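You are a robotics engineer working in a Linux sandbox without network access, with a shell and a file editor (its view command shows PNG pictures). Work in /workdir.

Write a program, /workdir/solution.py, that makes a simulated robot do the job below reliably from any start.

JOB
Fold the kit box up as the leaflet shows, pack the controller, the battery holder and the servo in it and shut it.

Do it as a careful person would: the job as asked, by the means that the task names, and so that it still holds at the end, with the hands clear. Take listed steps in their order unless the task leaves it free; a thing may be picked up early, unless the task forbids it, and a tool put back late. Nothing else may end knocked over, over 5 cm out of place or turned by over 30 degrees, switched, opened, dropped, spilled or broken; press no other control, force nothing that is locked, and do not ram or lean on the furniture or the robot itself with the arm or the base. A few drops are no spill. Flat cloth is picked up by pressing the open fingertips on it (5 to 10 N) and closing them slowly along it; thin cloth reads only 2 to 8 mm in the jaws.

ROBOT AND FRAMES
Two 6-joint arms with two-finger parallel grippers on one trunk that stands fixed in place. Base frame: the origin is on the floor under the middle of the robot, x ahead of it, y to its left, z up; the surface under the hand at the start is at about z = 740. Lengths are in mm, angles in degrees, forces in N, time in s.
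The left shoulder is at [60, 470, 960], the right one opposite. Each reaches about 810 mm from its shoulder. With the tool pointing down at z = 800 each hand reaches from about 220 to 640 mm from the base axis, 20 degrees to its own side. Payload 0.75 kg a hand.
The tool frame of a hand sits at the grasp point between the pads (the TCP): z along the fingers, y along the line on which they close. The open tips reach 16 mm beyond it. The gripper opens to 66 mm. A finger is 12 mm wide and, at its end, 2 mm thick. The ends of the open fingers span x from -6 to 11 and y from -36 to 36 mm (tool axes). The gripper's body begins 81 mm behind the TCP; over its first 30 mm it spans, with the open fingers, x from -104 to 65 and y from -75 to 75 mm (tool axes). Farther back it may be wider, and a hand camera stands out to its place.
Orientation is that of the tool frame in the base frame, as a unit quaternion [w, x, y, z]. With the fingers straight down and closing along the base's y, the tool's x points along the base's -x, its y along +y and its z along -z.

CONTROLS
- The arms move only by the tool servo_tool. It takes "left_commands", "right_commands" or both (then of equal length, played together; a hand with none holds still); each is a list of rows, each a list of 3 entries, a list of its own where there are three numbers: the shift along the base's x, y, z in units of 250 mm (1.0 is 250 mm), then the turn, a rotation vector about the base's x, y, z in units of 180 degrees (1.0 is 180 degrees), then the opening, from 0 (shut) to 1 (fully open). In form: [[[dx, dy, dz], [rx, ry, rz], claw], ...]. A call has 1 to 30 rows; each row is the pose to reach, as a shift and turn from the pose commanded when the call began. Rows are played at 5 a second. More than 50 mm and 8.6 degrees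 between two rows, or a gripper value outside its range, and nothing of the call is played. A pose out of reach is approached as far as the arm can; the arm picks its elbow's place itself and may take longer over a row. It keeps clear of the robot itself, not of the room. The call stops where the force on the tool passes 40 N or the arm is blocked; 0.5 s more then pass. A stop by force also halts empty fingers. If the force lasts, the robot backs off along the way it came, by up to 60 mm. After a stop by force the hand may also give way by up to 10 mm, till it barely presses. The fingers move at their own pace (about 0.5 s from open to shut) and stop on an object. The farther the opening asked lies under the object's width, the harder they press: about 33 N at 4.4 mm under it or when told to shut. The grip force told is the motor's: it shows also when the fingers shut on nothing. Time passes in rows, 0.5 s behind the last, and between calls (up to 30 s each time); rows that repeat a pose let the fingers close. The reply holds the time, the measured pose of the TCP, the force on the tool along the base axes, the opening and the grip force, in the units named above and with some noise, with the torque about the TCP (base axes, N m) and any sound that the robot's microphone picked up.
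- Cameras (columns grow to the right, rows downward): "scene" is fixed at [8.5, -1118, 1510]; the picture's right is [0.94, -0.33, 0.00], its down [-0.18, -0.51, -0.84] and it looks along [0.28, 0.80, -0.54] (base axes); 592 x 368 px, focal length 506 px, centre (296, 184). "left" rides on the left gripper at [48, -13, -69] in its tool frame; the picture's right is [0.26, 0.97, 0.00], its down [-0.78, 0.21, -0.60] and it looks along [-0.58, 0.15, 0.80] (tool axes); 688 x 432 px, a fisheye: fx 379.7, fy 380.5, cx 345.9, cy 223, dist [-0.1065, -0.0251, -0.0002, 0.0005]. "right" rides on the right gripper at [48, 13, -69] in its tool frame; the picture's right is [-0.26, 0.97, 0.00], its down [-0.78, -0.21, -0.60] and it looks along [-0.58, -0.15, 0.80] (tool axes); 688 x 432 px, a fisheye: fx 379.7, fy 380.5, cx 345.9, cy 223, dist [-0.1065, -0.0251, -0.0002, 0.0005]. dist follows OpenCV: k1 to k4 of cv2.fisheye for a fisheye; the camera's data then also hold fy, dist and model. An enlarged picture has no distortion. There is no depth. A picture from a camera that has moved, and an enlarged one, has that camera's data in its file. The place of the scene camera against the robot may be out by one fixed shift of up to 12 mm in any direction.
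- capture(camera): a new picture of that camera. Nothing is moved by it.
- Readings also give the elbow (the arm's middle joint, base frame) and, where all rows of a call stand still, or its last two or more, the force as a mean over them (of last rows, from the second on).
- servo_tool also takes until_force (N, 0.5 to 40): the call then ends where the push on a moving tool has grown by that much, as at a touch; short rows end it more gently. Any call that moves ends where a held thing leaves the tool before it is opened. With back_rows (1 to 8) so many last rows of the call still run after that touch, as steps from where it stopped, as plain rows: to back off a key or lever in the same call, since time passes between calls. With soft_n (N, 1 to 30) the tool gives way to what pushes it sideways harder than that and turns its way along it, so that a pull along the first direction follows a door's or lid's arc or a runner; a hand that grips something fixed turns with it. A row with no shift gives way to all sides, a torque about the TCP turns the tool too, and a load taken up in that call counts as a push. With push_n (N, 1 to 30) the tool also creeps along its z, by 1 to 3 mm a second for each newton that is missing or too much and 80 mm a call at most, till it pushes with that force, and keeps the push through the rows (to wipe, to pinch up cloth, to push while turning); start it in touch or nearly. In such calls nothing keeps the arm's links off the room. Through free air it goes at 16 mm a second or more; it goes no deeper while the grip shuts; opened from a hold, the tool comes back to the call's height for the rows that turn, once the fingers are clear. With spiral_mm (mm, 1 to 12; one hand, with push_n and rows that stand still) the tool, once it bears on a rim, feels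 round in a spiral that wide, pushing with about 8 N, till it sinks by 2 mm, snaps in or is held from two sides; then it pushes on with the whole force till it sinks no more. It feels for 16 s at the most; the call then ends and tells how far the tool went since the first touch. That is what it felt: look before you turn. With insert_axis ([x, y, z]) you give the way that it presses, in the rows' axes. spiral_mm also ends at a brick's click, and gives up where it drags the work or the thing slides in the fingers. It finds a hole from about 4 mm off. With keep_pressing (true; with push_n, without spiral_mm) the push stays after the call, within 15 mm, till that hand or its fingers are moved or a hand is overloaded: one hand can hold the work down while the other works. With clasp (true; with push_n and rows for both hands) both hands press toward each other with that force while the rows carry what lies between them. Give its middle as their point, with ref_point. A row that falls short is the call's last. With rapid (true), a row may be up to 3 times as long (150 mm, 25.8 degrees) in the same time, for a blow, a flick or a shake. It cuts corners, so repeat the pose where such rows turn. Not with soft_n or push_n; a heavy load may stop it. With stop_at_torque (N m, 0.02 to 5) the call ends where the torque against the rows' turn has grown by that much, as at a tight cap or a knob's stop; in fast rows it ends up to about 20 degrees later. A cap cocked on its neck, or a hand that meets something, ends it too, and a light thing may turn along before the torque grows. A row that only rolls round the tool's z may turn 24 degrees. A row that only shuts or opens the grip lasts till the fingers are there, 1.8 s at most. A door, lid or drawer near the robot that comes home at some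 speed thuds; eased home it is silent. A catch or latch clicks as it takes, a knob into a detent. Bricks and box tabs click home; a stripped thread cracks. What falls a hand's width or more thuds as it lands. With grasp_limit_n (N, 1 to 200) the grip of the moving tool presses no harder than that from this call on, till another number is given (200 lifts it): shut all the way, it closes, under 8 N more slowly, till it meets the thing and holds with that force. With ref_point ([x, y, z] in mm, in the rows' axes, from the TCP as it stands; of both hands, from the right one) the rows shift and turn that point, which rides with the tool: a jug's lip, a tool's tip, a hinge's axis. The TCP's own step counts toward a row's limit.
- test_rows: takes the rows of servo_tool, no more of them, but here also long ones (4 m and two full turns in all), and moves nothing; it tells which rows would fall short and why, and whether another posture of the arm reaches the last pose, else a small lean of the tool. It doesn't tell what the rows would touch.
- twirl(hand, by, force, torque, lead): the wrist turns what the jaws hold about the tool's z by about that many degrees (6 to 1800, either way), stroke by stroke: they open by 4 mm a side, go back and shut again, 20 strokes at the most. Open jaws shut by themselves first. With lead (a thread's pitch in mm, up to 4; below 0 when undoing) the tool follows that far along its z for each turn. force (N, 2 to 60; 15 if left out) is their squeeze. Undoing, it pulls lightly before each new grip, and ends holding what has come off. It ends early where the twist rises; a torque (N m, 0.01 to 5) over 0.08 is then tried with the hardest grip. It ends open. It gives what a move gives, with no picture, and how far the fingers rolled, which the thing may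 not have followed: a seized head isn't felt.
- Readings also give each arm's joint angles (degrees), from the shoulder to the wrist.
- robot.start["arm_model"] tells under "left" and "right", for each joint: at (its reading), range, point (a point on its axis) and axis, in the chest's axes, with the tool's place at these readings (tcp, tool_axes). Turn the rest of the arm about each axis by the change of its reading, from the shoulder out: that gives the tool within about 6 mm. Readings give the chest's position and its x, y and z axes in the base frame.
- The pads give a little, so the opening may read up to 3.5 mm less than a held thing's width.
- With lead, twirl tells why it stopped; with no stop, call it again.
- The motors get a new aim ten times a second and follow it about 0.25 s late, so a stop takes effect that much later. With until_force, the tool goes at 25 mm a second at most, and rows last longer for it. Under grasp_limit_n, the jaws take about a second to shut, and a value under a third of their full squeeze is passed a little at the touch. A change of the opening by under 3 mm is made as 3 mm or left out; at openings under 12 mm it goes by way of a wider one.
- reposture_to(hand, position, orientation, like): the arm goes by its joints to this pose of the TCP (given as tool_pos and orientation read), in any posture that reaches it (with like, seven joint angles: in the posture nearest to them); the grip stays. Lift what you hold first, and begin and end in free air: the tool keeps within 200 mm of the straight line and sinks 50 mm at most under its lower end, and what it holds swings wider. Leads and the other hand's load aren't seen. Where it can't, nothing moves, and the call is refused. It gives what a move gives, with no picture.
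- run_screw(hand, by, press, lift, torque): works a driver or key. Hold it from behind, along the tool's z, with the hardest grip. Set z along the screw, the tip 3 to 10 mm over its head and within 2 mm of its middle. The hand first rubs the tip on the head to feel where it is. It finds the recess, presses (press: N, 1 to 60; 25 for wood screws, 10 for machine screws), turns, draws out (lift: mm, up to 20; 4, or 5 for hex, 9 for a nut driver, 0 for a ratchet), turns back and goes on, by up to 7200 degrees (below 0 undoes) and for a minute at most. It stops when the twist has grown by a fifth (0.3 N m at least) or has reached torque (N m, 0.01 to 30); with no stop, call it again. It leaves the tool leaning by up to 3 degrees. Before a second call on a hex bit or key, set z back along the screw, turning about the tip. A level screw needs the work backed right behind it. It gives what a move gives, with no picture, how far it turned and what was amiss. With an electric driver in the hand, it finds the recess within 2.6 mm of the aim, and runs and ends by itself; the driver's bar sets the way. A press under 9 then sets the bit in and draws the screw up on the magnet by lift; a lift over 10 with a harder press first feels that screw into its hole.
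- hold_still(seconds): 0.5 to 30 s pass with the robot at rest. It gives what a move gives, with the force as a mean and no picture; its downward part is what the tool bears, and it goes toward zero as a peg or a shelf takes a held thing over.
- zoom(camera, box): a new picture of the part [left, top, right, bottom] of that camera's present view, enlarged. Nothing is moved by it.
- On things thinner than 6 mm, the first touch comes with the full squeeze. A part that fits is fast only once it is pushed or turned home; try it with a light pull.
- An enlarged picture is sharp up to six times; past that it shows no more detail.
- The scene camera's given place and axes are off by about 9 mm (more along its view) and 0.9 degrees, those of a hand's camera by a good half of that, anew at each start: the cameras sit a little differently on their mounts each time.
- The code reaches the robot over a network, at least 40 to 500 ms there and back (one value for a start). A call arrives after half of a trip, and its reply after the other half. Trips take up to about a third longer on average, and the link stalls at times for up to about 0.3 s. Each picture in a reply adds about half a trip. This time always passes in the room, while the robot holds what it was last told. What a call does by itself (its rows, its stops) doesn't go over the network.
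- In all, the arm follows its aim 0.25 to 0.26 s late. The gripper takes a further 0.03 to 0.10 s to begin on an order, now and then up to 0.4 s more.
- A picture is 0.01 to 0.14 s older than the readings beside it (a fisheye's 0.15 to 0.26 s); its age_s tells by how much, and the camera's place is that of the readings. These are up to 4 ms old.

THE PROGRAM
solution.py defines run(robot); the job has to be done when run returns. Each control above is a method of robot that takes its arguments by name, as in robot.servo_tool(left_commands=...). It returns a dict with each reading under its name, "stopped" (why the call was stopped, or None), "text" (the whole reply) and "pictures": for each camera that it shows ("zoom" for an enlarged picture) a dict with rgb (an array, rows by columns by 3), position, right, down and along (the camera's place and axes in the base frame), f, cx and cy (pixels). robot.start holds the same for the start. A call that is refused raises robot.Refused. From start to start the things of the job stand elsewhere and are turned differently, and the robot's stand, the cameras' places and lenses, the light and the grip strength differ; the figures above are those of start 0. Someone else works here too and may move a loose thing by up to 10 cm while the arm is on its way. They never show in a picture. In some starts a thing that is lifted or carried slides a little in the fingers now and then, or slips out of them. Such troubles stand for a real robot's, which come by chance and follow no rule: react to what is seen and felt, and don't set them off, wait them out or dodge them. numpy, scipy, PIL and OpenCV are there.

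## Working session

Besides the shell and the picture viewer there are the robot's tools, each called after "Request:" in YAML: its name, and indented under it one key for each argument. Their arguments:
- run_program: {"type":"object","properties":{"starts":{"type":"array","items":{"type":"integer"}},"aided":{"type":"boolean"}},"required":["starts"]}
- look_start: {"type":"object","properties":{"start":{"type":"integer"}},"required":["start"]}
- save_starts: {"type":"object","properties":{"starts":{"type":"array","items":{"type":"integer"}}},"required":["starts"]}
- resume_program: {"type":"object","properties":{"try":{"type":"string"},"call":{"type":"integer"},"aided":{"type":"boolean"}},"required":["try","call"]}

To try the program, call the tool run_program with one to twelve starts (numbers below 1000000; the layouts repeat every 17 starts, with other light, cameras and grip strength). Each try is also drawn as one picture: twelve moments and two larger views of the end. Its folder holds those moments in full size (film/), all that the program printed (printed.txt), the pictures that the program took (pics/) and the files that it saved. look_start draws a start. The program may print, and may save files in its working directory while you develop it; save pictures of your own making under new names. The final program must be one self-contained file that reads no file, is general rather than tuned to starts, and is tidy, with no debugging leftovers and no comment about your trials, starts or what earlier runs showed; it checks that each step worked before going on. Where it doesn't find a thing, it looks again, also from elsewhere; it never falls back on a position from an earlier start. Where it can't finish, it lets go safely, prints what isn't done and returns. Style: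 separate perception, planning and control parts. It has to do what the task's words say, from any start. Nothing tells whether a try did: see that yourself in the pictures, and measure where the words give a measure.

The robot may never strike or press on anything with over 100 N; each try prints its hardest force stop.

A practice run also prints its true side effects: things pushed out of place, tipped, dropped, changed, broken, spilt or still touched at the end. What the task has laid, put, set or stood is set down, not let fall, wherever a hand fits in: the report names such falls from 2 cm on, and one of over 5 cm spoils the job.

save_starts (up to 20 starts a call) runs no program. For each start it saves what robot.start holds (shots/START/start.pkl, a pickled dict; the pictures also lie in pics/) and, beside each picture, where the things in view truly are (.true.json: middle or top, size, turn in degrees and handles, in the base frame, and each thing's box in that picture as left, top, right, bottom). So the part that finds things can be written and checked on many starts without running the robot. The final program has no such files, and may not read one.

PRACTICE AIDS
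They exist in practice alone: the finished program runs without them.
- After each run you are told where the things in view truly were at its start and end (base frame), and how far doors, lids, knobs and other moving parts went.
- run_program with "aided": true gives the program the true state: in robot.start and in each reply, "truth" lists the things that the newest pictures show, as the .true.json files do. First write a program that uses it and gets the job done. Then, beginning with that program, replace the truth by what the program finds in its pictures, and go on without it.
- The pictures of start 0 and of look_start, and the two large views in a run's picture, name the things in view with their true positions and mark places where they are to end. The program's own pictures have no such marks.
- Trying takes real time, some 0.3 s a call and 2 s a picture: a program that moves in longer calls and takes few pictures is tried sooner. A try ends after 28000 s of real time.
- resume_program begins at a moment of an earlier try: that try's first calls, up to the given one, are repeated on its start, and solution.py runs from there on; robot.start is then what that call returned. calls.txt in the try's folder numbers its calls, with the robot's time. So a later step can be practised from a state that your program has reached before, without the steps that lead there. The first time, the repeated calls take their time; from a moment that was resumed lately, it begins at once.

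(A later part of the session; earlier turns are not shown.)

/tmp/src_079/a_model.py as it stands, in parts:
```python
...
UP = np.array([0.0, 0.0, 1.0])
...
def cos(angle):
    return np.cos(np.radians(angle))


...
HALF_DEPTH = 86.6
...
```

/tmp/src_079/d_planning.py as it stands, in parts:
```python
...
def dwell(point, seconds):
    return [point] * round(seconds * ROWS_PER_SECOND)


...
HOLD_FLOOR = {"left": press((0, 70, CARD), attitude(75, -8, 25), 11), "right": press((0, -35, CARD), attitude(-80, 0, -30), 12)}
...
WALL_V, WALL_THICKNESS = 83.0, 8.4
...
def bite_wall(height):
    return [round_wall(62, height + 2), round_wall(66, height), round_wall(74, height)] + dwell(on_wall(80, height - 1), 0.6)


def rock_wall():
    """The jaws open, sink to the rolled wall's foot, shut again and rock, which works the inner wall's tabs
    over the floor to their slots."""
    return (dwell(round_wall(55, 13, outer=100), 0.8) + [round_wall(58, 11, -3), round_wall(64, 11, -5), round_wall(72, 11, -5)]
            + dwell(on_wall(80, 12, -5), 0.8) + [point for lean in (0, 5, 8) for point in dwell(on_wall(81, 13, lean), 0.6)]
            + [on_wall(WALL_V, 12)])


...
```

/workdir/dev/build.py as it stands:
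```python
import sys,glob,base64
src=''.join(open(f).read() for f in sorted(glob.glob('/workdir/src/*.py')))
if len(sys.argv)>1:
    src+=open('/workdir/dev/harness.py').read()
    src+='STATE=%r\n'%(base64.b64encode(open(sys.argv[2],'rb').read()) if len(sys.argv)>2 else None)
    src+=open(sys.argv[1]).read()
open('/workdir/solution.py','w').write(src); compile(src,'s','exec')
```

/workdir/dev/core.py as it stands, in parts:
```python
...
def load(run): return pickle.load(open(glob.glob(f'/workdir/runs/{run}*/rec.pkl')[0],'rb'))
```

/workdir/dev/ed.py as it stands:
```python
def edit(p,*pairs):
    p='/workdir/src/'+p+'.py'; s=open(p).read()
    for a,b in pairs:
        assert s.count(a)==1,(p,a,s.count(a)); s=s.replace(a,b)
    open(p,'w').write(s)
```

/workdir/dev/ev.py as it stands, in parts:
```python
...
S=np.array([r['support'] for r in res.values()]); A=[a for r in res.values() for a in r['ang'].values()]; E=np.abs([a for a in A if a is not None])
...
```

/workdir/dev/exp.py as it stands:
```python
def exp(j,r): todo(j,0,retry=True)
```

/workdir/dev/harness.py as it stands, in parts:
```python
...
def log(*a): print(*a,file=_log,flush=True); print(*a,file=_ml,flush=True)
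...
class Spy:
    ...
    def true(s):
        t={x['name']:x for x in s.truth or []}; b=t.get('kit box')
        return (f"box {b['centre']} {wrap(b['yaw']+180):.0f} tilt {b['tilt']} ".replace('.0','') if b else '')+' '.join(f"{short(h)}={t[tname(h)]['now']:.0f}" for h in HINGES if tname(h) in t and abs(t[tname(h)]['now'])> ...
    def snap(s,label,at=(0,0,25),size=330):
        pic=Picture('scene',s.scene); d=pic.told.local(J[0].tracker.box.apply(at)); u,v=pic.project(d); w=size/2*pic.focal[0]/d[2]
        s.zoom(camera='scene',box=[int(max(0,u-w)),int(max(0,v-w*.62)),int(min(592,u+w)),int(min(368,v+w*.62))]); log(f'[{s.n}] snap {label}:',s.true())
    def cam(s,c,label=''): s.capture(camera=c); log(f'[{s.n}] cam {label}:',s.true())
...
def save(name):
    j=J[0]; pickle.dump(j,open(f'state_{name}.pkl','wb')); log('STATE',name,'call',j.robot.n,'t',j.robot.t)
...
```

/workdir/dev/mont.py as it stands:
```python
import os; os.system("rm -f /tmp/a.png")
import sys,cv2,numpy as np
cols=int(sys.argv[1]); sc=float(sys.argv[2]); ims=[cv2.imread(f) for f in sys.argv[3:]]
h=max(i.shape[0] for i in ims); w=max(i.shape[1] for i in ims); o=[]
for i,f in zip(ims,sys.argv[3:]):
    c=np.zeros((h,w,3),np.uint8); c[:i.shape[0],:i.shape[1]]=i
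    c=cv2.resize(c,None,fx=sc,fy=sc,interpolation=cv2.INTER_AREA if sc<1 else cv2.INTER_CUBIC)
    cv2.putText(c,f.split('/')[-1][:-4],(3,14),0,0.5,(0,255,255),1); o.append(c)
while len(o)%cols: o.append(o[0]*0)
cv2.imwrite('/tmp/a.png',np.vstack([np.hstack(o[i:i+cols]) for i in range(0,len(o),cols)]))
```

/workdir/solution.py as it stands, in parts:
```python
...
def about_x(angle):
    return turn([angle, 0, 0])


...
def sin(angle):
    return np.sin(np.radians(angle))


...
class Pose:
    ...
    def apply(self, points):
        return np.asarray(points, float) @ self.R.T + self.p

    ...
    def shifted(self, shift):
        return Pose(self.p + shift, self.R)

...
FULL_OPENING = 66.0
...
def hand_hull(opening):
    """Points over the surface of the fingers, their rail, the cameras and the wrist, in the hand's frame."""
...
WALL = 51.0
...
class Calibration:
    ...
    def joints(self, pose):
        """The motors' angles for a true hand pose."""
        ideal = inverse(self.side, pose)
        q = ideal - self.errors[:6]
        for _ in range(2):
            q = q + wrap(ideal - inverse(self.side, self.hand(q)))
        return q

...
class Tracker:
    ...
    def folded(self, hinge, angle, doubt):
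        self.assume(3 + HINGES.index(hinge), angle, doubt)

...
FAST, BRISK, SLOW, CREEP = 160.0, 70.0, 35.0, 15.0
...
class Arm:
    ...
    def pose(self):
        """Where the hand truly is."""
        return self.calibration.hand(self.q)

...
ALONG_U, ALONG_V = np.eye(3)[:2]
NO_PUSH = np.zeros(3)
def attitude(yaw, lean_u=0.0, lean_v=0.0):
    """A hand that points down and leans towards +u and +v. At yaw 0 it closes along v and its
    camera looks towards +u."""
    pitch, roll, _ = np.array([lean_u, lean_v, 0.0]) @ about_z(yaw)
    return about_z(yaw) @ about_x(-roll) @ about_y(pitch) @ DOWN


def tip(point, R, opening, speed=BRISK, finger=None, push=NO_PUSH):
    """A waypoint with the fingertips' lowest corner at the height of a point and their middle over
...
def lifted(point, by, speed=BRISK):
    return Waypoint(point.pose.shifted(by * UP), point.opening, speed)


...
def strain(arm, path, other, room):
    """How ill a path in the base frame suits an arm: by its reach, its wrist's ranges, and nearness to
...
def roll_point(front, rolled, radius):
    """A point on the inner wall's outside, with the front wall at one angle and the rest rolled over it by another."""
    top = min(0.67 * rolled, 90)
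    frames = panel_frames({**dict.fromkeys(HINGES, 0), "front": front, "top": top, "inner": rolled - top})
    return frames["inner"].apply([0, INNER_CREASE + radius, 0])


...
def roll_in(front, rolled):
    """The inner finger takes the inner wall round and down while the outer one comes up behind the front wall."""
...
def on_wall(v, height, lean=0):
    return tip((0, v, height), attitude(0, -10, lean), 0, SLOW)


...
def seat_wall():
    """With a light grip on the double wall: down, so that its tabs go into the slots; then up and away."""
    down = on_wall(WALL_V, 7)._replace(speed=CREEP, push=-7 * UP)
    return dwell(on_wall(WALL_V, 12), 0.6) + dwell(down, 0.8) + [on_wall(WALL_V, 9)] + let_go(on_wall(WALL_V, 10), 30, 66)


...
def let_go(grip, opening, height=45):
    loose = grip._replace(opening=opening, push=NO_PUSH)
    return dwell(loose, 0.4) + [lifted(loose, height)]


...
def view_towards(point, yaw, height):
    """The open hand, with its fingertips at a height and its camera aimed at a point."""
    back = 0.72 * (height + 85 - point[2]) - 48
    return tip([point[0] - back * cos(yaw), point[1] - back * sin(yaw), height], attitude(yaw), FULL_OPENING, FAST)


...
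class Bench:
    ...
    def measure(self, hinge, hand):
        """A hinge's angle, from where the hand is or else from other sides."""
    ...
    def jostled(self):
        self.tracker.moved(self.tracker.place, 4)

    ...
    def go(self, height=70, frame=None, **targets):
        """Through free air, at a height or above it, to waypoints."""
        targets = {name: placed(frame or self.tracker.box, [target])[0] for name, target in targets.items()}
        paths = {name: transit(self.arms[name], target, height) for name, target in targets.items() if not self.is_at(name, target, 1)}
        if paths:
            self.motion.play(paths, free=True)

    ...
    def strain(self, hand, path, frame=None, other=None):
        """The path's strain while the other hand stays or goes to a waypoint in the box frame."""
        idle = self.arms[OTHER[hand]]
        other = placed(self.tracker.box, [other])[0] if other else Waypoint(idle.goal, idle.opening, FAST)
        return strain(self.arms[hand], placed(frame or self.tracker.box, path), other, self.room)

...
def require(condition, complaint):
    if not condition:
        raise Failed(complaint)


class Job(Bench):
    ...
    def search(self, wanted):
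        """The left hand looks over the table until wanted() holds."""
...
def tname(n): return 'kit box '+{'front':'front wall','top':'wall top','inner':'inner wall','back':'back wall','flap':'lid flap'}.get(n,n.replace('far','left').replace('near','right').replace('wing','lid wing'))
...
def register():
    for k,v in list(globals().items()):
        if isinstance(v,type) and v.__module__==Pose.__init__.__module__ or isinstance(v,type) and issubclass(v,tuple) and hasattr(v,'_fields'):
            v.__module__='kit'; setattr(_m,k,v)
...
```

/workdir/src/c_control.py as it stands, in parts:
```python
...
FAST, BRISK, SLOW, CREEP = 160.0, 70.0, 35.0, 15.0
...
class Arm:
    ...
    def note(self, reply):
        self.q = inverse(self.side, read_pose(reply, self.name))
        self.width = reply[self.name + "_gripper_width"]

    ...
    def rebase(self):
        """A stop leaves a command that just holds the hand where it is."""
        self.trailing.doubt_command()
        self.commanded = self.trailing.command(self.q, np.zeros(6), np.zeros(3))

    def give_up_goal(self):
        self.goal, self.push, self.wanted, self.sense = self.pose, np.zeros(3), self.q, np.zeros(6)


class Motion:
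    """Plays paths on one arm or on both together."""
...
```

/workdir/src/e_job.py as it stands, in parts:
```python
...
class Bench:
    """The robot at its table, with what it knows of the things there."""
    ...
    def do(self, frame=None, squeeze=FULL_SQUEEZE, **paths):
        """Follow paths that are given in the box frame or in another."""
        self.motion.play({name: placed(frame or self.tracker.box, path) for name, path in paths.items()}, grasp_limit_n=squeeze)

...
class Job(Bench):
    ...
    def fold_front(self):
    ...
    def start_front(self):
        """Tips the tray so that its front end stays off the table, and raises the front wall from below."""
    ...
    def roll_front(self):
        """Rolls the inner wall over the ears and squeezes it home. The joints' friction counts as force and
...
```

Request:
resume_program:
  try: "081_start102"
  call: 106
  aided: true

```text
start 102: the program ran to its end; ended at 258 s after 10 calls; force stops 0; side effects: kit box is still touched; picture: runs/082_start102/film.png
truly, at the start (base frame, mm): kit box middle [347.0, -101.0, 741.0], turned -146.0 degrees; controller middle [559.0, 183.0, 750.0], turned -108.0 degrees; kit box inside top [348.0, -102.0, 743.0], turned -146.0 degrees; battery holder middle [430.0, 149.0, 750.0], turned 51.0 degrees; servo middle [293.0, 199.0, 750.0], turned 78.0 degrees; kit box front wall middle [283.0, -8.0, 741.0], turned to -0.0 degrees (shut 90.0, open 0.0); kit box left side middle [443.0, -35.0, 741.0], turned to 0.0 degrees (shut 90.0, open 0.0); kit box wall top middle [267.0, 16.0, 741.0], turned to -0.0 degrees (shut 90.0, open 0.0); kit box right side middle [250.0, -167.0, 741.0], turned to 0.0 degrees (shut 90.0, open 0.0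); kit box left front ear middle [379.0, 58.0, 741.0], turned to -0.0 degrees (shut 90.0, open 0.0); kit box back wall middle [410.0, -193.0, 741.0], turned to -0.0 degrees (shut 90.0, open 0.0); kit box inner wall middle [251.0, 39.0, 741.0], turned to -0.0 degrees (shut 90.0, open 0.0); kit box right front ear middle [187.0, -74.0, 741.0], turned to -0.0 degrees (shut 90.0, open 0.0); kit box left back ear middle [506.0, -127.0, 741.0], turned to 0.0 degrees (shut 90.0, open 0.0); kit box right back ear middle [313.0, -259.0, 741.0], turned to 0.0 degrees (shut 90.0, open 0.0); kit box lid middle [471.0, -282.0, 741.0], turned to 0.0 degrees (shut 90.0, open 0.0)
truly, at the end (base frame, mm): kit box middle [394.0, -55.0, 741.0], turned 175.0 degrees; controller middle [508.0, 286.0, 750.0], turned -109.0 degrees; kit box inside top [394.0, -57.0, 743.0], turned 175.0 degrees; battery holder middle [395.0, 268.0, 750.0], turned 47.0 degrees; servo middle [291.0, 269.0, 750.0], turned 77.0 degrees; kit box back wall middle [384.0, -167.0, 745.0], turned to 8.2 degrees (shut 90.0, open 0.0); kit box inner wall middle [408.0, 96.0, 793.0], turned to 1.4 degrees (shut 90.0, open 0.0); kit box left back ear middle [452.0, -145.0, 770.0], turned to 89.1 degrees (shut 90.0, open 0.0); kit box right back ear middle [320.0, -132.0, 770.0], turned to 89.2 degrees (shut 90.0, open 0.0); kit box wall top middle [406.0, 74.0, 775.0], turned to 1.4 degrees (shut 90.0, open 0.0); kit box left side middle [488.0, -64.0, 767.0], turned to 83.8 degrees (shut 90.0, open 0.0); kit box right side middle [300.0, -46.0, 767.0], turned to 83.4 degrees (shut 90.0, open 0.0); kit box front wall middle [404.0, 51.0, 757.0], turned to 37.7 degrees (shut 90.0, open 0.0); kit box left front ear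 middle [467.0, 23.0, 770.0], turned to 88.2 degrees (shut 90.0, open 0.0); kit box right front ear middle [337.0, 36.0, 770.0], turned to 86.1 degrees (shut 90.0, open 0.0); kit box lid middle [374.0, -272.0, 758.0], turned to -1.3 degrees (shut 90.0, open 0.0)
truly, parts that move: kit box front wall turns from 90 (shut) to 0 (open) degrees: -0 at the start, -0 to 52.8 on the way, 37.7 at the end; kit box left side turns from 90 (shut) to 0 (open) degrees: 0 at the start, 0 to 158.1 on the way, 83.8 at the end; kit box wall top turns from 90 (shut) to 0 (open) degrees: -0 at the start, -0 to 4.1 on the way, 1.4 at the end; kit box right side turns from 90 (shut) to 0 (open) degrees: 0 at the start, 0 to 151.6 on the way, 83.4 at the end; kit box left front ear turns from 90 (shut) to 0 (open) degrees: -0 at the start, -69 to 150.3 on the way, 88.2 at the end; kit box back wall turns from 90 (shut) to 0 (open) degrees: -0 at the start, -0.4 to 31.1 on the way, 8.2 at the end; kit box inner wall turns from 90 (shut) to 0 (open) degrees: -0 at the start, -0 to 3.4 on the way, 1.4 at the end; kit box right front ear turns from 90 (shut) to 0 (open) degrees: -0 at the start, -47.3 to 147 on the way, 86.1 at the end
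```

```bash
cd /workdir && tail -3 runs/082_start102/log.txt | cut -c1-250; cat > dev/exp_f.py <<'EOF'
_do=Bench.do
def _d(s,*a,**k):
    try: _do(s,*a,**k)
    finally: log('     T',s.robot.n,s.robot.true())
Bench.do=_d
def exp(j,r):
    j.start_front(); save('f')
    j.roll_front()
    r.snap('end')
EOF
python3 dev/build.py dev/exp_f.py runs/081_start102/state_10.pkl
```

```text
     T 114 box [394, -55, 741] -5 tilt 0 front=53 top=3 inner=3 back=8 fs=84 ffe=88 fbe=89 ns=83 nfe=86 nbe=89
[116] look l ok 94 0.69 [404.8 -60.8  -6. ] T394,-55,-5 front=39/38 back=7/8 ns=87?/83
save:2069 AttributeError("Can't get local object 'exp.<locals>.d'")
```

Request:
resume_program:
  try: "081_start102"
  call: 106
  aided: true

```text
start 102: the program ran to its end; ended at 282 s after 18 calls; force stops 0; side effects: none; picture: runs/083_start102/film.png
truly, at the start (base frame, mm): kit box middle [347.0, -101.0, 741.0], turned -146.0 degrees; controller middle [559.0, 183.0, 750.0], turned -108.0 degrees; kit box inside top [348.0, -102.0, 743.0], turned -146.0 degrees; battery holder middle [430.0, 149.0, 750.0], turned 51.0 degrees; servo middle [293.0, 199.0, 750.0], turned 78.0 degrees; kit box front wall middle [283.0, -8.0, 741.0], turned to -0.0 degrees (shut 90.0, open 0.0); kit box left side middle [443.0, -35.0, 741.0], turned to 0.0 degrees (shut 90.0, open 0.0); kit box wall top middle [267.0, 16.0, 741.0], turned to -0.0 degrees (shut 90.0, open 0.0); kit box right side middle [250.0, -167.0, 741.0], turned to 0.0 degrees (shut 90.0, open 0.0); kit box left front ear middle [379.0, 58.0, 741.0], turned to -0.0 degrees (shut 90.0, open 0.0); kit box back wall middle [410.0, -193.0, 741.0], turned to -0.0 degrees (shut 90.0, open 0.0); kit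 box inner wall middle [251.0, 39.0, 741.0], turned to -0.0 degrees (shut 90.0, open 0.0); kit box right front ear middle [187.0, -74.0, 741.0], turned to -0.0 degrees (shut 90.0, open 0.0); kit box left back ear middle [506.0, -127.0, 741.0], turned to 0.0 degrees (shut 90.0, open 0.0); kit box right back ear middle [313.0, -259.0, 741.0], turned to 0.0 degrees (shut 90.0, open 0.0); kit box lid middle [471.0, -282.0, 741.0], turned to 0.0 degrees (shut 90.0, open 0.0)
truly, at the end (base frame, mm): kit box middle [395.0, -60.0, 741.0], turned 175.0 degrees; controller middle [508.0, 286.0, 750.0], turned -109.0 degrees; kit box inside top [395.0, -61.0, 743.0], turned 175.0 degrees; battery holder middle [395.0, 268.0, 750.0], turned 47.0 degrees; servo middle [291.0, 269.0, 750.0], turned 77.0 degrees; kit box wall top middle [403.0, 23.0, 793.0], turned to 82.2 degrees (shut 90.0, open 0.0); kit box inner wall middle [403.0, 20.0, 768.0], turned to 96.9 degrees (shut 90.0, open 0.0); kit box front wall middle [403.0, 27.0, 767.0], turned to 89.5 degrees (shut 90.0, open 0.0); kit box left back ear middle [450.0, -149.0, 767.0], turned to 89.0 degrees (shut 90.0, open 0.0); kit box right back ear middle [325.0, -137.0, 767.0], turned to 89.0 degrees (shut 90.0, open 0.0); kit box back wall middle [385.0, -171.0, 745.0], turned to 8.5 degrees (shut 90.0, open 0.0); kit box left front ear middle [465.0, 18.0, 767.0], turned to 89.6 degrees (shut 90.0, open 0.0); kit box right front ear middle [341.0, 29.0, 767.0], turned to 89.6 degrees (shut 90.0, open 0.0); kit box left side middle [486.0, -68.0, 767.0], turned to 90.3 degrees (shut 90.0, open 0.0); kit box right side middle [304.0, -51.0, 767.0], turned to 89.4 degrees (shut 90.0, open 0.0); kit box lid middle [376.0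, -277.0, 759.0], turned to -1.6 degrees (shut 90.0, open 0.0)
truly, parts that move: kit box front wall turns from 90 (shut) to 0 (open) degrees: -0 at the start, -0 to 90.5 on the way, 89.5 at the end; kit box left side turns from 90 (shut) to 0 (open) degrees: 0 at the start, 0 to 90.4 on the way, 90.3 at the end; kit box wall top turns from 90 (shut) to 0 (open) degrees: -0 at the start, -0 to 98.3 on the way, 82.2 at the end; kit box right side turns from 90 (shut) to 0 (open) degrees: 0 at the start, 0 to 90.3 on the way, 89.4 at the end; kit box left front ear turns from 90 (shut) to 0 (open) degrees: -0 at the start, -0 to 92.1 on the way, 89.6 at the end; kit box back wall turns from 90 (shut) to 0 (open) degrees: -0 at the start, -0 to 31 on the way, 8.5 at the end; kit box inner wall turns from 90 (shut) to 0 (open) degrees: -0 at the start, -0 to 100 on the way, 96.9 at the end; kit box right front ear turns from 90 (shut) to 0 (open) degrees: -0 at the start, -0 to 91.7 on the way, 89.6 at the end
```

```bash
cd /workdir && sed -E 's/ +/ /g' runs/083_start102/moves.txt | tail -22 | cut -c1-170
```

```text
 113 t252 r [ 0 -34 3] e [ 0.3 0.5 -2.4] F [-1 -5 18] w0.0 26N
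 T 113 box [394, -55, 741] -5 tilt 0 front=9 top=4 inner=4 back=8 fs=84 ffe=88 fbe=89 ns=89 nfe=78 nbe=89
 114 t256 l [ 0 114 93] e [ 0.1 -1.3 -0.1] F [15 -8 -5] w65.7 0N
 T 114 box [394, -55, 741] -5 tilt 0 front=53 top=3 inner=3 back=8 fs=84 ffe=88 fbe=89 ns=83 nfe=86 nbe=89
 115 t258 l~ [ 0 201 78] e [-0.1 0. 0.9] F [12 -6 -5] w65.5 0N
[116] look l ok 95 0.70 [405.3 -60.6 -5.9] T394,-55,-5 front=39/38 back=7/8 ns=87?/83
STATE f call 116 t 258.0
 117 t260 l~ [ 0 203 78] e [0.2 0.7 2. ] F [-10 5 4] w44.5 0N
 119 t268 l [ 2 77 31] e [2. 2.7 4.9] F [-16 20 11] w28.6 10N
 T 119 box [394, -55, 741] -5 tilt 0 front=90 top=98 inner=27 back=8 fs=90 ffe=92 fbe=89 ns=90 nfe=92 nbe=89
 120 t270 l [ 5 82 27] e [ 4.9 1.6 11.7] F [-13 18 13] w16.2 32N
 120 t270 r [ -1 -34 3] e [-1.3 1. -2.4] F [-8 -5 19] w0.0 26N
 T 120 box [395, -57, 741] -6 tilt 0 front=90 top=97 inner=60 back=8 fs=90 ffe=92 fbe=89 ns=90 nfe=92 nbe=89
 !! 121 ['heard: click, click']
 121 t277 l [ 4 85 18] e [4. 2.1 5.2] F [-16 20 6] w8.4 30N
 121 t277 r [ -1 -35 3] e [-0.8 0.2 -2.5] F [-3 -2 19] w0.0 26N
 T 121 box [396, -57, 741] -6 tilt 0 front=90 top=80 inner=100 back=8 fs=90 ffe=90 fbe=89 ns=89 nfe=90 nbe=89
 122 t278 r [ 0 -36 40] e [ 0.3 -0.6 -2.9] F [ 10 11 -10] w0.0 26N
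 T 122 box [396, -58, 741] -6 tilt 0 front=90 top=80 inner=100 back=8 fs=90 ffe=90 fbe=89 ns=89 nfe=90 nbe=89
 123 t282 l [ 0 81 77] e [ 0.2 -1.7 0.1] F [-1 0 -7] w30.2 0N
 T 123 box [395, -60, 741] -5 tilt 0 front=90 top=82 inner=97 back=8 lid=-2 fs=90 ffe=90 fbe=89 ns=89 nfe=90 nbe=89
[124] snap end: box [395, -60, 741] -5 tilt 0 front=90 top=82 inner=97 back=8 lid=-2 fs=90 ffe=90 fbe=89 ns=89 nfe=90 nbe=89
```

```bash
cd /workdir; python3 dev/build.py dev/exp.py && cat > /tmp/s.py <<'EOF'
import os,sys,pickle
os.chdir('/tmp'); sys.path.insert(0,'/workdir')
import solution as S
from solution import *
S.register()
j=pickle.load(open('/workdir/runs/083_start102/state_f.pkl','rb'))
B=j.tracker.box; R=j.arms['right']
for ul in (0,-30,-50):
  L=on_wall(83,12); L=L._replace(pose=L.pose.shifted([ul,0,0]),opening=8)
  lh=cKDTree((B@L.pose).apply(hand_hull(8)))
  res=[]
  for u in (-80,-60,60,80):
    for yaw in (-135,-90,-45,0,45,90,135,180):
      for lu in (-30,-20,-10,0,10,20):
        for lv in (-45,-35,-25,-15,0):
          p=tip((u,81,54),attitude(yaw,lu,lv),0)
          s=j.strain('right',[p],other=L)
          if s<30:
            q=R.calibration.joints(B@p.pose)
            res.append((round(s,1),u,yaw,lu,lv,round(lh.query((B@p.pose).apply(hand_hull(0)))[0].min()),q.round()))
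  res.sort(key=lambda r:r[0]); print(ul)
  for sg in (-1,1):
    for r in [r for r in res if r[1]*sg>0][:6]: print(r)
EOF
python3 /tmp/s.py
```

```text
0
(np.float64(15.2), -80, 90, -10, -15, 8, array([ 63.,  40.,  78.,  -5.,  44., -16.]))
(np.float64(15.3), -80, 0, -10, -25, 6, array([62., 36., 89.,  1., 27., 72.]))
(np.float64(15.3), -80, 90, -20, -15, 6, array([ 67.,  39.,  83., -21.,  39.,  -2.]))
(np.float64(15.4), -80, 0, -10, -15, 6, array([63., 40., 79., -5., 43., 76.]))
(np.float64(15.6), -60, -90, -10, -25, 6, array([ 59.,  37.,  88.,   6.,  28., 151.]))
(np.float64(15.8), -80, 45, -20, -15, 6, array([ 67.,  39.,  83., -22.,  39.,  45.]))
(np.float64(13.8), 80, 90, -10, -45, 11, array([ 41.,  48.,  76.,  58.,  28., -90.]))
(np.float64(15.1), 60, 90, -10, -45, 8, array([ 43.,  45.,  80.,  62.,  26., -93.]))
(np.float64(15.3), 80, -90, -10, -45, 7, array([41., 48., 77., 60., 28., 88.]))
(np.float64(16.5), 80, 135, -10, -45, 8, array([  41.,   48.,   75.,   56.,   29., -137.]))
(np.float64(16.7), 60, -135, 0, -45, 6, array([ 42.,  47.,  77.,  56.,  31., 152.]))
(np.float64(16.8), 60, -45, -10, -45, 5, array([42., 46., 79., 60., 27., 39.]))
-30
(np.float64(15.8), -80, 45, -30, -15, 5, array([ 71.,  39.,  86., -40.,  38.,  60.]))
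(np.float64(16.3), -60, -135, 10, -45, 5, array([ 50.,  39.,  95.,  72.,  31., 143.]))
(np.float64(16.5), -80, 90, 10, -35, 5, array([ 53.,  38.,  89.,  48.,  35., -61.]))
(np.float64(16.5), -60, 0, -20, -15, 5, array([ 65.,  41.,  80., -21.,  40.,  90.]))
(np.float64(16.6), -60, 45, 10, -45, 5, array([ 49.,  39.,  93.,  71.,  32., -36.]))
(np.float64(16.7), -80, 0, 0, -25, 4, array([57., 38., 85., 20., 36., 52.]))
(np.float64(13.3), 80, 0, -10, -45, 12, array([42., 47., 78., 59., 24.,  7.]))
(np.float64(13.7), 60, 0, 0, -45, 11, array([40., 49., 74., 57., 36.,  8.]))
(np.float64(14.1), 60, 90, 0, -45, 11, array([ 41.,  48.,  74.,  57.,  36., -82.]))
(np.float64(14.1), 80, -90, -10, -45, 9, array([41., 48., 77., 60., 28., 88.]))
(np.float64(14.3), 60, 90, 10, -45, 15, array([ 39.,  52.,  67.,  56.,  46., -73.]))
(np.float64(14.4), 80, -90, 0, -45, 12, array([39., 51., 70., 55., 38., 99.]))
-50
(np.float64(16.2), -80, 0, -20, -15, 5, array([ 67.,  39.,  82., -22.,  40.,  94.]))
(np.float64(16.3), -80, -135, 10, -45, 5, array([ 52.,  37.,  98.,  75.,  29., 141.]))
(np.float64(16.4), -60, -90, 20, -45, 5, array([ 46.,  42.,  90.,  71.,  42., 100.]))
(np.float64(16.6), -80, 45, 10, -45, 5, array([ 51.,  37.,  97.,  74.,  30., -38.]))
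(np.float64(16.7), -60, 90, 10, -35, 5, array([ 51.,  40.,  85.,  47.,  38., -61.]))
(np.float64(16.8), -80, 0, -10, -25, 4, array([62., 36., 89.,  1., 27., 72.]))
(np.float64(9.3), 80, 90, 0, -45, 24, array([ 39.,  51.,  69.,  54.,  39., -79.]))
(np.float64(11.2), 80, 90, 10, -45, 30, array([ 37.,  55.,  60.,  53.,  49., -71.]))
(np.float64(11.3), 80, -90, 10, -45, 26, array([ 37.,  55.,  62.,  54.,  49., 108.]))
(np.float64(11.7), 80, 0, 0, -45, 18, array([39., 51., 68., 55., 39., 10.]))
(np.float64(12.4), 60, -90, 0, -45, 12, array([40., 48., 75., 58., 36., 97.]))
(np.float64(12.4), 80, -90, -10, -45, 12, array([41., 48., 77., 60., 28., 88.]))
```

```bash
cd /workdir && cat > dev/exp_g.py <<'EOF'
def exp(j,r):
    log(r.true()); r.snap('now',(0,80,30),200); r.cam('left'); r.cam('right')
EOF
python3 dev/build.py dev/exp_g.py runs/083_start102/state_f.pkl; sed -n 116,123p runs/081_start102/calls.txt | cut -c1-300
```

```text
116 257.9 s capture
117 259.5 s servo_tool
118 263.3 s servo_tool
119 267.6 s servo_tool
120 270.0 s servo_tool
121 271.2 s servo_tool
122 275.1 s servo_tool
123 277.8 s servo_tool
```

Request:
resume_program:
  try: "081_start102"
  call: 119
  aided: true

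```text
start 102: the program ran to its end; ended at 268 s after 3 calls; force stops 0; side effects: kit box is still touched; kit box front is still touched; kit box inner is still touched; picture: runs/084_start102/film.png
truly, at the start (base frame, mm): kit box middle [347.0, -101.0, 741.0], turned -146.0 degrees; controller middle [559.0, 183.0, 750.0], turned -108.0 degrees; kit box inside top [348.0, -102.0, 743.0], turned -146.0 degrees; battery holder middle [430.0, 149.0, 750.0], turned 51.0 degrees; servo middle [293.0, 199.0, 750.0], turned 78.0 degrees; kit box front wall middle [283.0, -8.0, 741.0], turned to -0.0 degrees (shut 90.0, open 0.0); kit box left side middle [443.0, -35.0, 741.0], turned to 0.0 degrees (shut 90.0, open 0.0); kit box wall top middle [267.0, 16.0, 741.0], turned to -0.0 degrees (shut 90.0, open 0.0); kit box right side middle [250.0, -167.0, 741.0], turned to 0.0 degrees (shut 90.0, open 0.0); kit box left front ear middle [379.0, 58.0, 741.0], turned to -0.0 degrees (shut 90.0, open 0.0); kit box back wall middle [410.0, -193.0, 741.0], turned to -0.0 degrees (shut 90.0, open 0.0); kit box inner wall middle [251.0, 39.0, 741.0], turned to -0.0 degrees (shut 90.0, open 0.0); kit box right front ear middle [187.0, -74.0, 741.0], turned to -0.0 degrees (shut 90.0, open 0.0); kit box left back ear middle [506.0, -127.0, 741.0], turned to 0.0 degrees (shut 90.0, open 0.0); kit box right back ear middle [313.0, -259.0, 741.0], turned to 0.0 degrees (shut 90.0, open 0.0); kit box lid middle [471.0, -282.0, 741.0], turned to 0.0 degrees (shut 90.0, open 0.0)
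truly, at the end (base frame, mm): kit box middle [394.0, -55.0, 741.0], turned 175.0 degrees; controller middle [508.0, 286.0, 750.0], turned -109.0 degrees; kit box inside top [394.0, -57.0, 743.0], turned 175.0 degrees; battery holder middle [395.0, 268.0, 750.0], turned 47.0 degrees; servo middle [291.0, 269.0, 750.0], turned 77.0 degrees; kit box wall top middle [402.0, 29.0, 794.0], turned to 64.4 degrees (shut 90.0, open 0.0); kit box inner wall middle [400.0, 8.0, 778.0], turned to 71.2 degrees (shut 90.0, open 0.0); kit box front wall middle [402.0, 32.0, 767.0], turned to 89.1 degrees (shut 90.0, open 0.0); kit box back wall middle [384.0, -167.0, 745.0], turned to 8.2 degrees (shut 90.0, open 0.0); kit box left back ear middle [451.0, -144.0, 768.0], turned to 89.1 degrees (shut 90.0, open 0.0); kit box right front ear middle [338.0, 33.0, 769.0], turned to 91.2 degrees (shut 90.0, open 0.0); kit box right back ear middle [322.0, -132.0, 768.0], turned to 89.2 degrees (shut 90.0, open 0.0); kit box left side middle [487.0, -64.0, 767.0], turned to 86.9 degrees (shut 90.0, open 0.0); kit box right side middle [302.0, -47.0, 767.0], turned to 86.9 degrees (shut 90.0, open 0.0); kit box lid middle [374.0, -272.0, 758.0], turned to -1.4 degrees (shut 90.0, open 0.0); kit box left lid wing middle [480.0, -285.0, 759.0], turned to 0.1 degrees (shut 90.0, open 0.0)
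truly, parts that move: kit box front wall turns from 90 (shut) to 0 (open) degrees: -0 at the start, -0 to 90.5 on the way, 89.1 at the end; kit box left side turns from 90 (shut) to 0 (open) degrees: 0 at the start, 0 to 86.9 on the way, 86.9 at the end; kit box wall top turns from 90 (shut) to 0 (open) degrees: -0 at the start, -0 to 64.4 on the way, 64.4 at the end; kit box right side turns from 90 (shut) to 0 (open) degrees: 0 at the start, 0 to 89.3 on the way, 86.9 at the end; kit box left front ear turns from 90 (shut) to 0 (open) degrees: -0 at the start, -0 to 91.7 on the way, 91.3 at the end; kit box back wall turns from 90 (shut) to 0 (open) degrees: -0 at the start, -0 to 31 on the way, 8.2 at the end; kit box inner wall turns from 90 (shut) to 0 (open) degrees: -0 at the start, -0 to 71.2 on the way, 71.2 at the end; kit box right front ear turns from 90 (shut) to 0 (open) degrees: -0 at the start, -0 to 91.7 on the way, 91.2 at the end
```

```bash
cd /workdir && cat runs/084_start102/log.txt | cut -c1-200; python3 dev/mont.py 3 0.6 runs/084_start102/c*.jpg
```

```text
box [394, -55, 741] -5 tilt 0 front=89 top=63 inner=71 back=8 fs=87 ffe=92 fbe=89 ns=87 nfe=91 nbe=89
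[117] snap now: box [394, -55, 741] -5 tilt 0 front=88 top=63 inner=70 back=8 fs=87 ffe=90 fbe=89 ns=87 nfe=90 nbe=89
[118] cam : box [394, -55, 741] -5 tilt 0 front=90 top=64 inner=71 back=8 fs=87 ffe=92 fbe=89 ns=87 nfe=92 nbe=89
[119] cam : box [394, -55, 741] -5 tilt 0 front=89 top=64 inner=71 back=8 fs=87 ffe=91 fbe=89 ns=87 nfe=91 nbe=89
```

View /tmp/a.png

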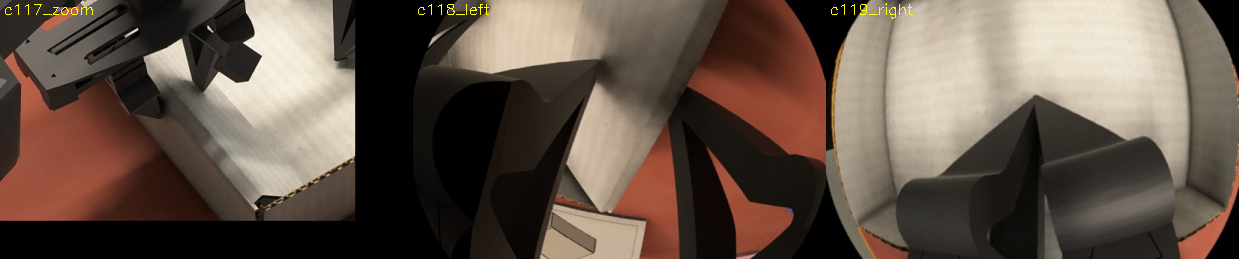

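```bash
cd /workdir; cat > dev/exp_g.py <<'EOF'
_do=Bench.do
def _d(s,*a,**k):
    try: _do(s,*a,**k)
    except Stopped: pass
    finally: log('     T',s.robot.n,s.robot.true())
Bench.do=_d
def exp(j,r):
    for a in j.arms.values(): a.note(r.start); a.rebase()
    L=j.arms['left']; L.give_up_goal(); L.opening=L.jaws=26
    H=HOLD_FLOOR['right'][-1:]
    j.do(left=bite_wall(15),right=H)
    for sq,f in ((5,7),(9,16),(14,22)):
        down = on_wall(WALL_V, 7)._replace(speed=CREEP, push=-f * UP)
        j.do(left=dwell(on_wall(WALL_V, 12), 0.6) + dwell(down, 0.8),squeeze=sq)
        if j.motion.clicks: break
        j.do(left=rock_wall(),right=H)
        if j.motion.clicks: break
EOF
python3 dev/build.py dev/exp_g.py runs/083_start102/state_f.pkl
```

```text
(no output)
```

Request:
resume_program:
  try: "081_start102"
  call: 119
  aided: true

```text
start 102: the program ran to its end; ended at 292 s after 7 calls; force stops 1, the hardest at 41 N; side effects: kit box is still touched; kit box front is still touched; kit box inner is still touched; picture: runs/085_start102/film.png
truly, at the start (base frame, mm): kit box middle [347.0, -101.0, 741.0], turned -146.0 degrees; controller middle [559.0, 183.0, 750.0], turned -108.0 degrees; kit box inside top [348.0, -102.0, 743.0], turned -146.0 degrees; battery holder middle [430.0, 149.0, 750.0], turned 51.0 degrees; servo middle [293.0, 199.0, 750.0], turned 78.0 degrees; kit box front wall middle [283.0, -8.0, 741.0], turned to -0.0 degrees (shut 90.0, open 0.0); kit box left side middle [443.0, -35.0, 741.0], turned to 0.0 degrees (shut 90.0, open 0.0); kit box wall top middle [267.0, 16.0, 741.0], turned to -0.0 degrees (shut 90.0, open 0.0); kit box right side middle [250.0, -167.0, 741.0], turned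 to 0.0 degrees (shut 90.0, open 0.0); kit box left front ear middle [379.0, 58.0, 741.0], turned to -0.0 degrees (shut 90.0, open 0.0); kit box back wall middle [410.0, -193.0, 741.0], turned to -0.0 degrees (shut 90.0, open 0.0); kit box inner wall middle [251.0, 39.0, 741.0], turned to -0.0 degrees (shut 90.0, open 0.0); kit box right front ear middle [187.0, -74.0, 741.0], turned to -0.0 degrees (shut 90.0, open 0.0); kit box left back ear middle [506.0, -127.0, 741.0], turned to 0.0 degrees (shut 90.0, open 0.0); kit box right back ear middle [313.0, -259.0, 741.0], turned to 0.0 degrees (shut 90.0, open 0.0); kit box lid middle [471.0, -282.0, 741.0], turned to 0.0 degrees (shut 90.0, open 0.0)
truly, at the end (base frame, mm): kit box middle [396.0, -56.0, 742.0], turned 175.0 degrees; controller middle [508.0, 286.0, 750.0], turned -109.0 degrees; kit box inside top [396.0, -57.0, 743.0], turned 175.0 degrees; battery holder middle [395.0, 268.0, 750.0], turned 47.0 degrees; servo middle [291.0, 269.0, 750.0], turned 77.0 degrees; kit box front wall middle [404.0, 30.0, 767.0], turned to 90.3 degrees (shut 90.0, open 0.0); kit box inner wall middle [403.0, 23.0, 771.0], turned to 118.5 degrees (shut 90.0, open 0.0); kit box wall top middle [404.0, 27.0, 795.0], turned to 57.2 degrees (shut 90.0, open 0.0); kit box back wall middle [386.0, -167.0, 745.0], turned to 8.4 degrees (shut 90.0, open 0.0); kit box left back ear middle [452.0, -145.0, 768.0], turned to 89.1 degrees (shut 90.0, open 0.0); kit box right back ear middle [325.0, -133.0, 768.0], turned to 89.1 degrees (shut 90.0, open 0.0); kit box left side middle [488.0, -64.0, 767.0], turned to 88.3 degrees (shut 90.0, open 0.0); kit box right side middle [304.0, -47.0, 767.0], turned to 88.3 degrees (shut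 90.0, open 0.0); kit box lid middle [376.0, -273.0, 758.0], turned to -1.8 degrees (shut 90.0, open 0.0); kit box left lid wing middle [482.0, -286.0, 759.0], turned to 0.1 degrees (shut 90.0, open 0.0); kit box right lid wing middle [269.0, -267.0, 759.0], turned to 0.2 degrees (shut 90.0, open 0.0)
truly, parts that move: kit box front wall turns from 90 (shut) to 0 (open) degrees: -0 at the start, -0 to 90.5 on the way, 90.3 at the end; kit box left side turns from 90 (shut) to 0 (open) degrees: 0 at the start, 0 to 88.4 on the way, 88.3 at the end; kit box wall top turns from 90 (shut) to 0 (open) degrees: -0 at the start, -0 to 68.4 on the way, 57.2 at the end; kit box right side turns from 90 (shut) to 0 (open) degrees: 0 at the start, 0 to 88.4 on the way, 88.3 at the end; kit box left front ear turns from 90 (shut) to 0 (open) degrees: -0 at the start, -0 to 91.5 on the way, 89.6 at the end; kit box back wall turns from 90 (shut) to 0 (open) degrees: -0 at the start, -0 to 8.4 on the way, 8.4 at the end; kit box inner wall turns from 90 (shut) to 0 (open) degrees: -0 at the start, -0 to 119.1 on the way, 118.5 at the end; kit box right front ear turns from 90 (shut) to 0 (open) degrees: -0 at the start, -0 to 91.4 on the way, 89.6 at the end
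```

```bash
cd /workdir && sed -E 's/ +/ /g' runs/085_start102/moves.txt | grep -v ' r \[' | cut -c1-170
cat > dev/sides.py <<'EOF'
import glob,pickle,sys,re,os
os.chdir('/tmp'); sys.path.insert(0,'/workdir')
import solution as S; S.register()
for d in sorted(sum([glob.glob(f'/workdir/runs/{p}*') for p in sys.argv[1:]],[])):
    T=open(d+'/log.txt').read(); m=re.search(r'roll in the front wall\n.*?\[(\d+)\] look',T,re.S)
    if not m: continue
    for n,c,p,t in pickle.load(open(d+'/rec.pkl','rb'))['pics']:
        if n==int(m[1]):
            t={x['name']:x for x in t}; print(d.split('/')[-1],[round(t[S.tname(h)]['now']) if S.tname(h) in t else None for h in ('far side','near side','far front ear','near front ear')],end='; ')
EOF
python3 dev/sides.py 071 072 074 079 081
```

```text
 117 t270 l [ 6 86 26] e [ 6.4 5.6 10.7] F [-21 29 18] w8.4 26N
 T 117 box [395, -56, 741] -5 tilt 0 front=90 top=68 inner=112 back=8 fs=88 ffe=90 fbe=89 ns=88 nfe=90 nbe=89
 118 t273 l [ 1 87 0] e [ 0.9 3.6 -7.9] F [ 1 -1 9] w9.2 6N
 T 118 box [395, -56, 741] -5 tilt 0 front=90 top=68 inner=112 back=8 fs=88 ffe=90 fbe=89 ns=88 nfe=90 nbe=89
 119 t280 l [ 0 85 9] e [ 0.5 2.2 -3.7] F [-12 15 2] w8.2 33N
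 T 119 box [396, -57, 741] -6 tilt 0 front=90 top=61 inner=119 back=8 fs=88 ffe=90 fbe=89 ns=88 nfe=90 nbe=89
 120 t282 l [-1 86 -4] e [ -0.6 2.9 -11.5] F [-9 10 19] w8.8 8N
 T 120 box [396, -57, 741] -6 tilt 0 front=90 top=64 inner=116 back=8 fs=88 ffe=90 fbe=89 ns=88 nfe=90 nbe=89
 121 t289 l [-1 85 8] e [-1. 2.2 -4.7] F [-15 17 2] w8.2 33N
 T 121 box [396, -58, 741] -6 tilt 0 front=90 top=60 inner=119 back=8 fs=88 ffe=90 fbe=89 ns=88 nfe=90 nbe=89
 122 t291 l [-2 86 -3] e [ -1.5 2.9 -11.3] F [-8 9 26] w8.6 12N
 T 122 box [396, -58, 741] -6 tilt 0 front=90 top=64 inner=116 back=8 fs=88 ffe=90 fbe=89 ns=88 nfe=90 nbe=89
 !! 123 stopped in row 2 (left hand): the force on the tool passed its limit at 41 N (the readings are from after the []
 123 t292 l [-1 90 -3] e [0. 0. 0.] F [-9 7 -1] w27.7 0N
 T 123 box [396, -57, 742] -5 tilt 0 front=90 top=57 inner=116 back=8 lid=-2 fs=88 ffe=90 fbe=89 ns=88 nfe=90 nbe=89
071_start21 [82, 87, 86, 88]; 071_start28 [80, 89, 86, 87]; 071_start39 [88, 88, 88, 88]; 071_start41 [88, 88, 88, 88]; 072_start19 [88, 84, 90, 86]; 072_start23 [87, 84, 86, 88]; 072_start27 [87, 84, 88, 88]; 072_start30 [87, 88, 89, 89]; 074_start20 [82, 87, 88, 88]; 074_start22 [88, 85, 87, 89]; 074_start26 [82, 83, 89, 86]; 074_start29 [88, 83, 89, 88]; 074_start31 [88, 86, 88, 88]; 074_start32 [90, 87, 88, 86]; 074_start33 [88, 84, 88, 87]; 079_start103 [89, 84, 88, 88]; 079_start113 [87, 88, 87, 87]; 079_start114 [88, 85, 88, 89]; 079_start116 [86, 88, 88, 88]; 079_start119 [86, 85, 88, 86]; 079_start25 [89, 82, 86, 86]; 079_start26 [86, 85, 87, 85]; 081_start102 [84, 84, 88, 86]; 081_start105 [88, 84, 86, 88]; 081_start109 [86, 85, 86, 87]; 081_start112 [87, 86, 89, 86]; 081_start117 [88, 84, 85, 86]; 081_start125 [87, 84, 87, 87]; 081_start128 [87, 84, 87,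 88]; 081_start138 [86, 83, 90, 88]; 
```

```bash
cd /workdir && cat > /tmp/e.py <<'EOF'
import sys; sys.path.insert(0,'/workdir/dev')
from ed import edit
edit('d_planning',
('''    """The inner finger takes the inner wall round and down while the outer one comes up behind the front wall."""
    def at(front, rolled, clear=0.0):
        point = roll_point(front, rolled, 34) + clear * ALONG_V
''','''    """The inner finger takes the inner wall round and down while the outer one comes up behind the front wall.
    It strokes away from the two creases, so that the first folds fully and forces the ears down."""
    def at(front, rolled, radius, clear=0.0):
        point = roll_point(front, rolled, radius) + clear * ALONG_V
'''),
('''        push = np.interp(rolled, [15, 40, 100, 170], [0, 6, 5, 0])
        return tip(point, attitude(0, -10, lean), min(opening, FULL_OPENING), SLOW, -ALONG_V, -push * UP)

    slack = 17 * max(0.0, sin(79 - front - rolled))
    start = at(front, rolled, slack + 14)
    rise = [at(front + part * (86 - front), rolled + part * 14, slack * (1 - part))._replace(speed=BRISK)
            for part in np.linspace(0, 1, 5)]
    return [lifted(start, 30), start] + rise + [at(87, angle) for angle in np.linspace(min(rolled + 28, 145), 145, 11)]
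''','''        push = np.interp(rolled, [15, 40, 100, 170], [0, 6, 6, 0]) * about_x(min(front + rolled, 180)) @ UP
        return tip(point, attitude(0, -10, lean), min(opening, FULL_OPENING), SLOW, -ALONG_V, push)

    slack = (WALL - 22) * max(0.0, sin(79 - front - rolled))
    start = at(front, rolled, 22, slack + 14)._replace(push=NO_PUSH)
    rise = [at(front + part * (86 - front), rolled + part * 14, 22, slack * (1 - part))._replace(speed=BRISK)
            for part in np.linspace(0, 1, 5)]
    stroke = zip(np.linspace(min(rolled + 28, 145), 145, 11), np.linspace(24, 44, 11).clip(max=36))
    return [lifted(start, 30), start] + rise + [at(87, angle, radius) for angle, radius in stroke]
'''),
('let_go(on_wall(WALL_V, 10), 30, 66)','let_go(on_wall(WALL_V, 10), 30, 80)'))
edit('e_job',
('''        self.do(left=seat_wall(), squeeze=5)
''','''        self.do(left=seat_wall(), squeeze=5)
        if not self.motion.clicks:
            for hinge, angle in (("front", 68), ("top", 60), ("inner", 80)):
                self.tracker.folded(hinge, angle, 13)
            self.jostled()
            self.go(0, left=view_towards((0, 90, 30), -30, 110))
            require(self.measure("front", "left") > 78, "it springs open again")
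'''))
EOF
python3 /tmp/e.py; cat > /tmp/s.py <<'EOF'
import os,sys,pickle
os.chdir('/tmp'); sys.path.insert(0,'/workdir')
from solution import *
for a in ((39,3),(52,103)):
  print(a)
  for p in roll_in(*a): print(p.pose.apply([0,-p.opening/2,0])[1:].round(),p.pose.apply([0,p.opening/2,0])[1:].round(),round(p.opening),p.push[1:].round(),end=' | ')
  print()
EOF
python3 dev/build.py dev/exp.py; python3 /tmp/s.py
```

```text
(39, 3)
[180.  82.] [217.  57.] 45 [0. 0.] | [180.  52.] [217.  27.] 45 [0. 0.] | [166.  52.] [203.  27.] 45 [0. 0.] | [149.  65.] [186.  39.] 45 [0. 0.] | [129.  74.] [166.  49.] 45 [0. 0.] | [108.  80.] [145.  54.] 45 [0. 0.] | [86. 82.] [124.  58.] 45 [-0. -0.] | [77. 82.] [120.  60.] 48 [-3. -2.] | [71. 80.] [118.  59.] 52 [-5. -4.] | [65. 78.] [116.  58.] 55 [-4. -5.] | [59. 74.] [115.  56.] 59 [-3. -5.] | [54. 68.] [113.  50.] 62 [-2. -6.] | [50. 61.] [113.  43.] 65 [-1. -6.] | [47. 54.] [111.  36.] 66 [-0. -6.] | [48. 46.] [104.  32.] 57 [-0. -5.] | [50. 38.] [94. 29.] 45 [-0. -4.] | [54. 31.] [88. 26.] 34 [-0. -3.] | [59. 26.] [88. 23.] 29 [-0. -2.] | 
(52, 103)
[109.  89.] [110.  89.] 1 [0. 0.] | [109.  59.] [110.  59.] 1 [0. 0.] | [95. 59.] [110.  54.] 16 [-2. -5.] | [86. 58.] [107.  52.] 22 [-1. -5.] | [77. 56.] [104.  48.] 28 [-0. -5.] | [70. 52.] [101.  44.] 33 [-0. -5.] | [63. 48.] [98. 39.] 37 [-0. -5.] | [63. 40.] [88. 36.] 25 [-0. -3.] | [61. 38.] [88. 34.] 27 [-0. -3.] | [60. 36.] [88. 32.] 28 [-0. -3.] | [59. 34.] [88. 30.] 29 [-0. -3.] | [58. 32.] [88. 28.] 30 [-0. -3.] | [57. 30.] [88. 26.] 31 [-0. -3.] | [57. 28.] [88. 24.] 31 [-0. -3.] | [57. 28.] [88. 24.] 31 [-0. -3.] | [58. 27.] [88. 23.] 30 [-0. -2.] | [58. 27.] [88. 23.] 29 [-0. -2.] | [59. 26.] [88. 23.] 29 [-0. -2.] | 
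```

```bash
cd /workdir && cat > /tmp/e.py <<'EOF'
import sys; sys.path.insert(0,'/workdir/dev')
from ed import edit
edit('d_planning',
('roll_point(front, rolled, radius) + clear * ALONG_V','roll_point(front, rolled, radius)'),
('behind = HALF_DEPTH + np.interp(rolled, [100, 130], [26, 1])','behind = HALF_DEPTH + max(np.interp(rolled, [100, 130], [26, 1]), (WALL + 10) * cos(front + 3))'),
('return tip(point, attitude(0, -10, lean), min(opening','return tip(point + clear * ALONG_V, attitude(0, -10, lean), min(opening'))
EOF
python3 /tmp/e.py; cat > dev/exp_g.py <<'EOF'
_send=Motion.send
def _d(s,*a,**k):
    try: return _send(s,*a,**k)
    finally: log('     T',s.robot.n,s.robot.true())
Motion.send=_d
def exp(j,r):
    for a in j.arms.values(): a.note(r.start); a.rebase()
    L=j.arms['left']; L.give_up_goal(); L.opening=L.jaws=26
    H=HOLD_FLOOR['right'][-1:]
    self=j
    j.do(left=bite_wall(15),right=H)
    self.do(right=[lifted(HOLD_FLOOR["right"][0], 28)])
    self.do(left=seat_wall(), squeeze=5)
    for hinge, angle in (("front", 68), ("top", 60), ("inner", 80)):
        self.tracker.folded(hinge, angle, 13)
    self.jostled()
    self.go(0, left=view_towards((0, 90, 30), -30, 110))
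    log(self.measure("front", "left")); save('open')
    j.fold_front()
EOF
python3 dev/build.py dev/exp_g.py runs/083_start102/state_f.pkl
```

```text
(no output)
```

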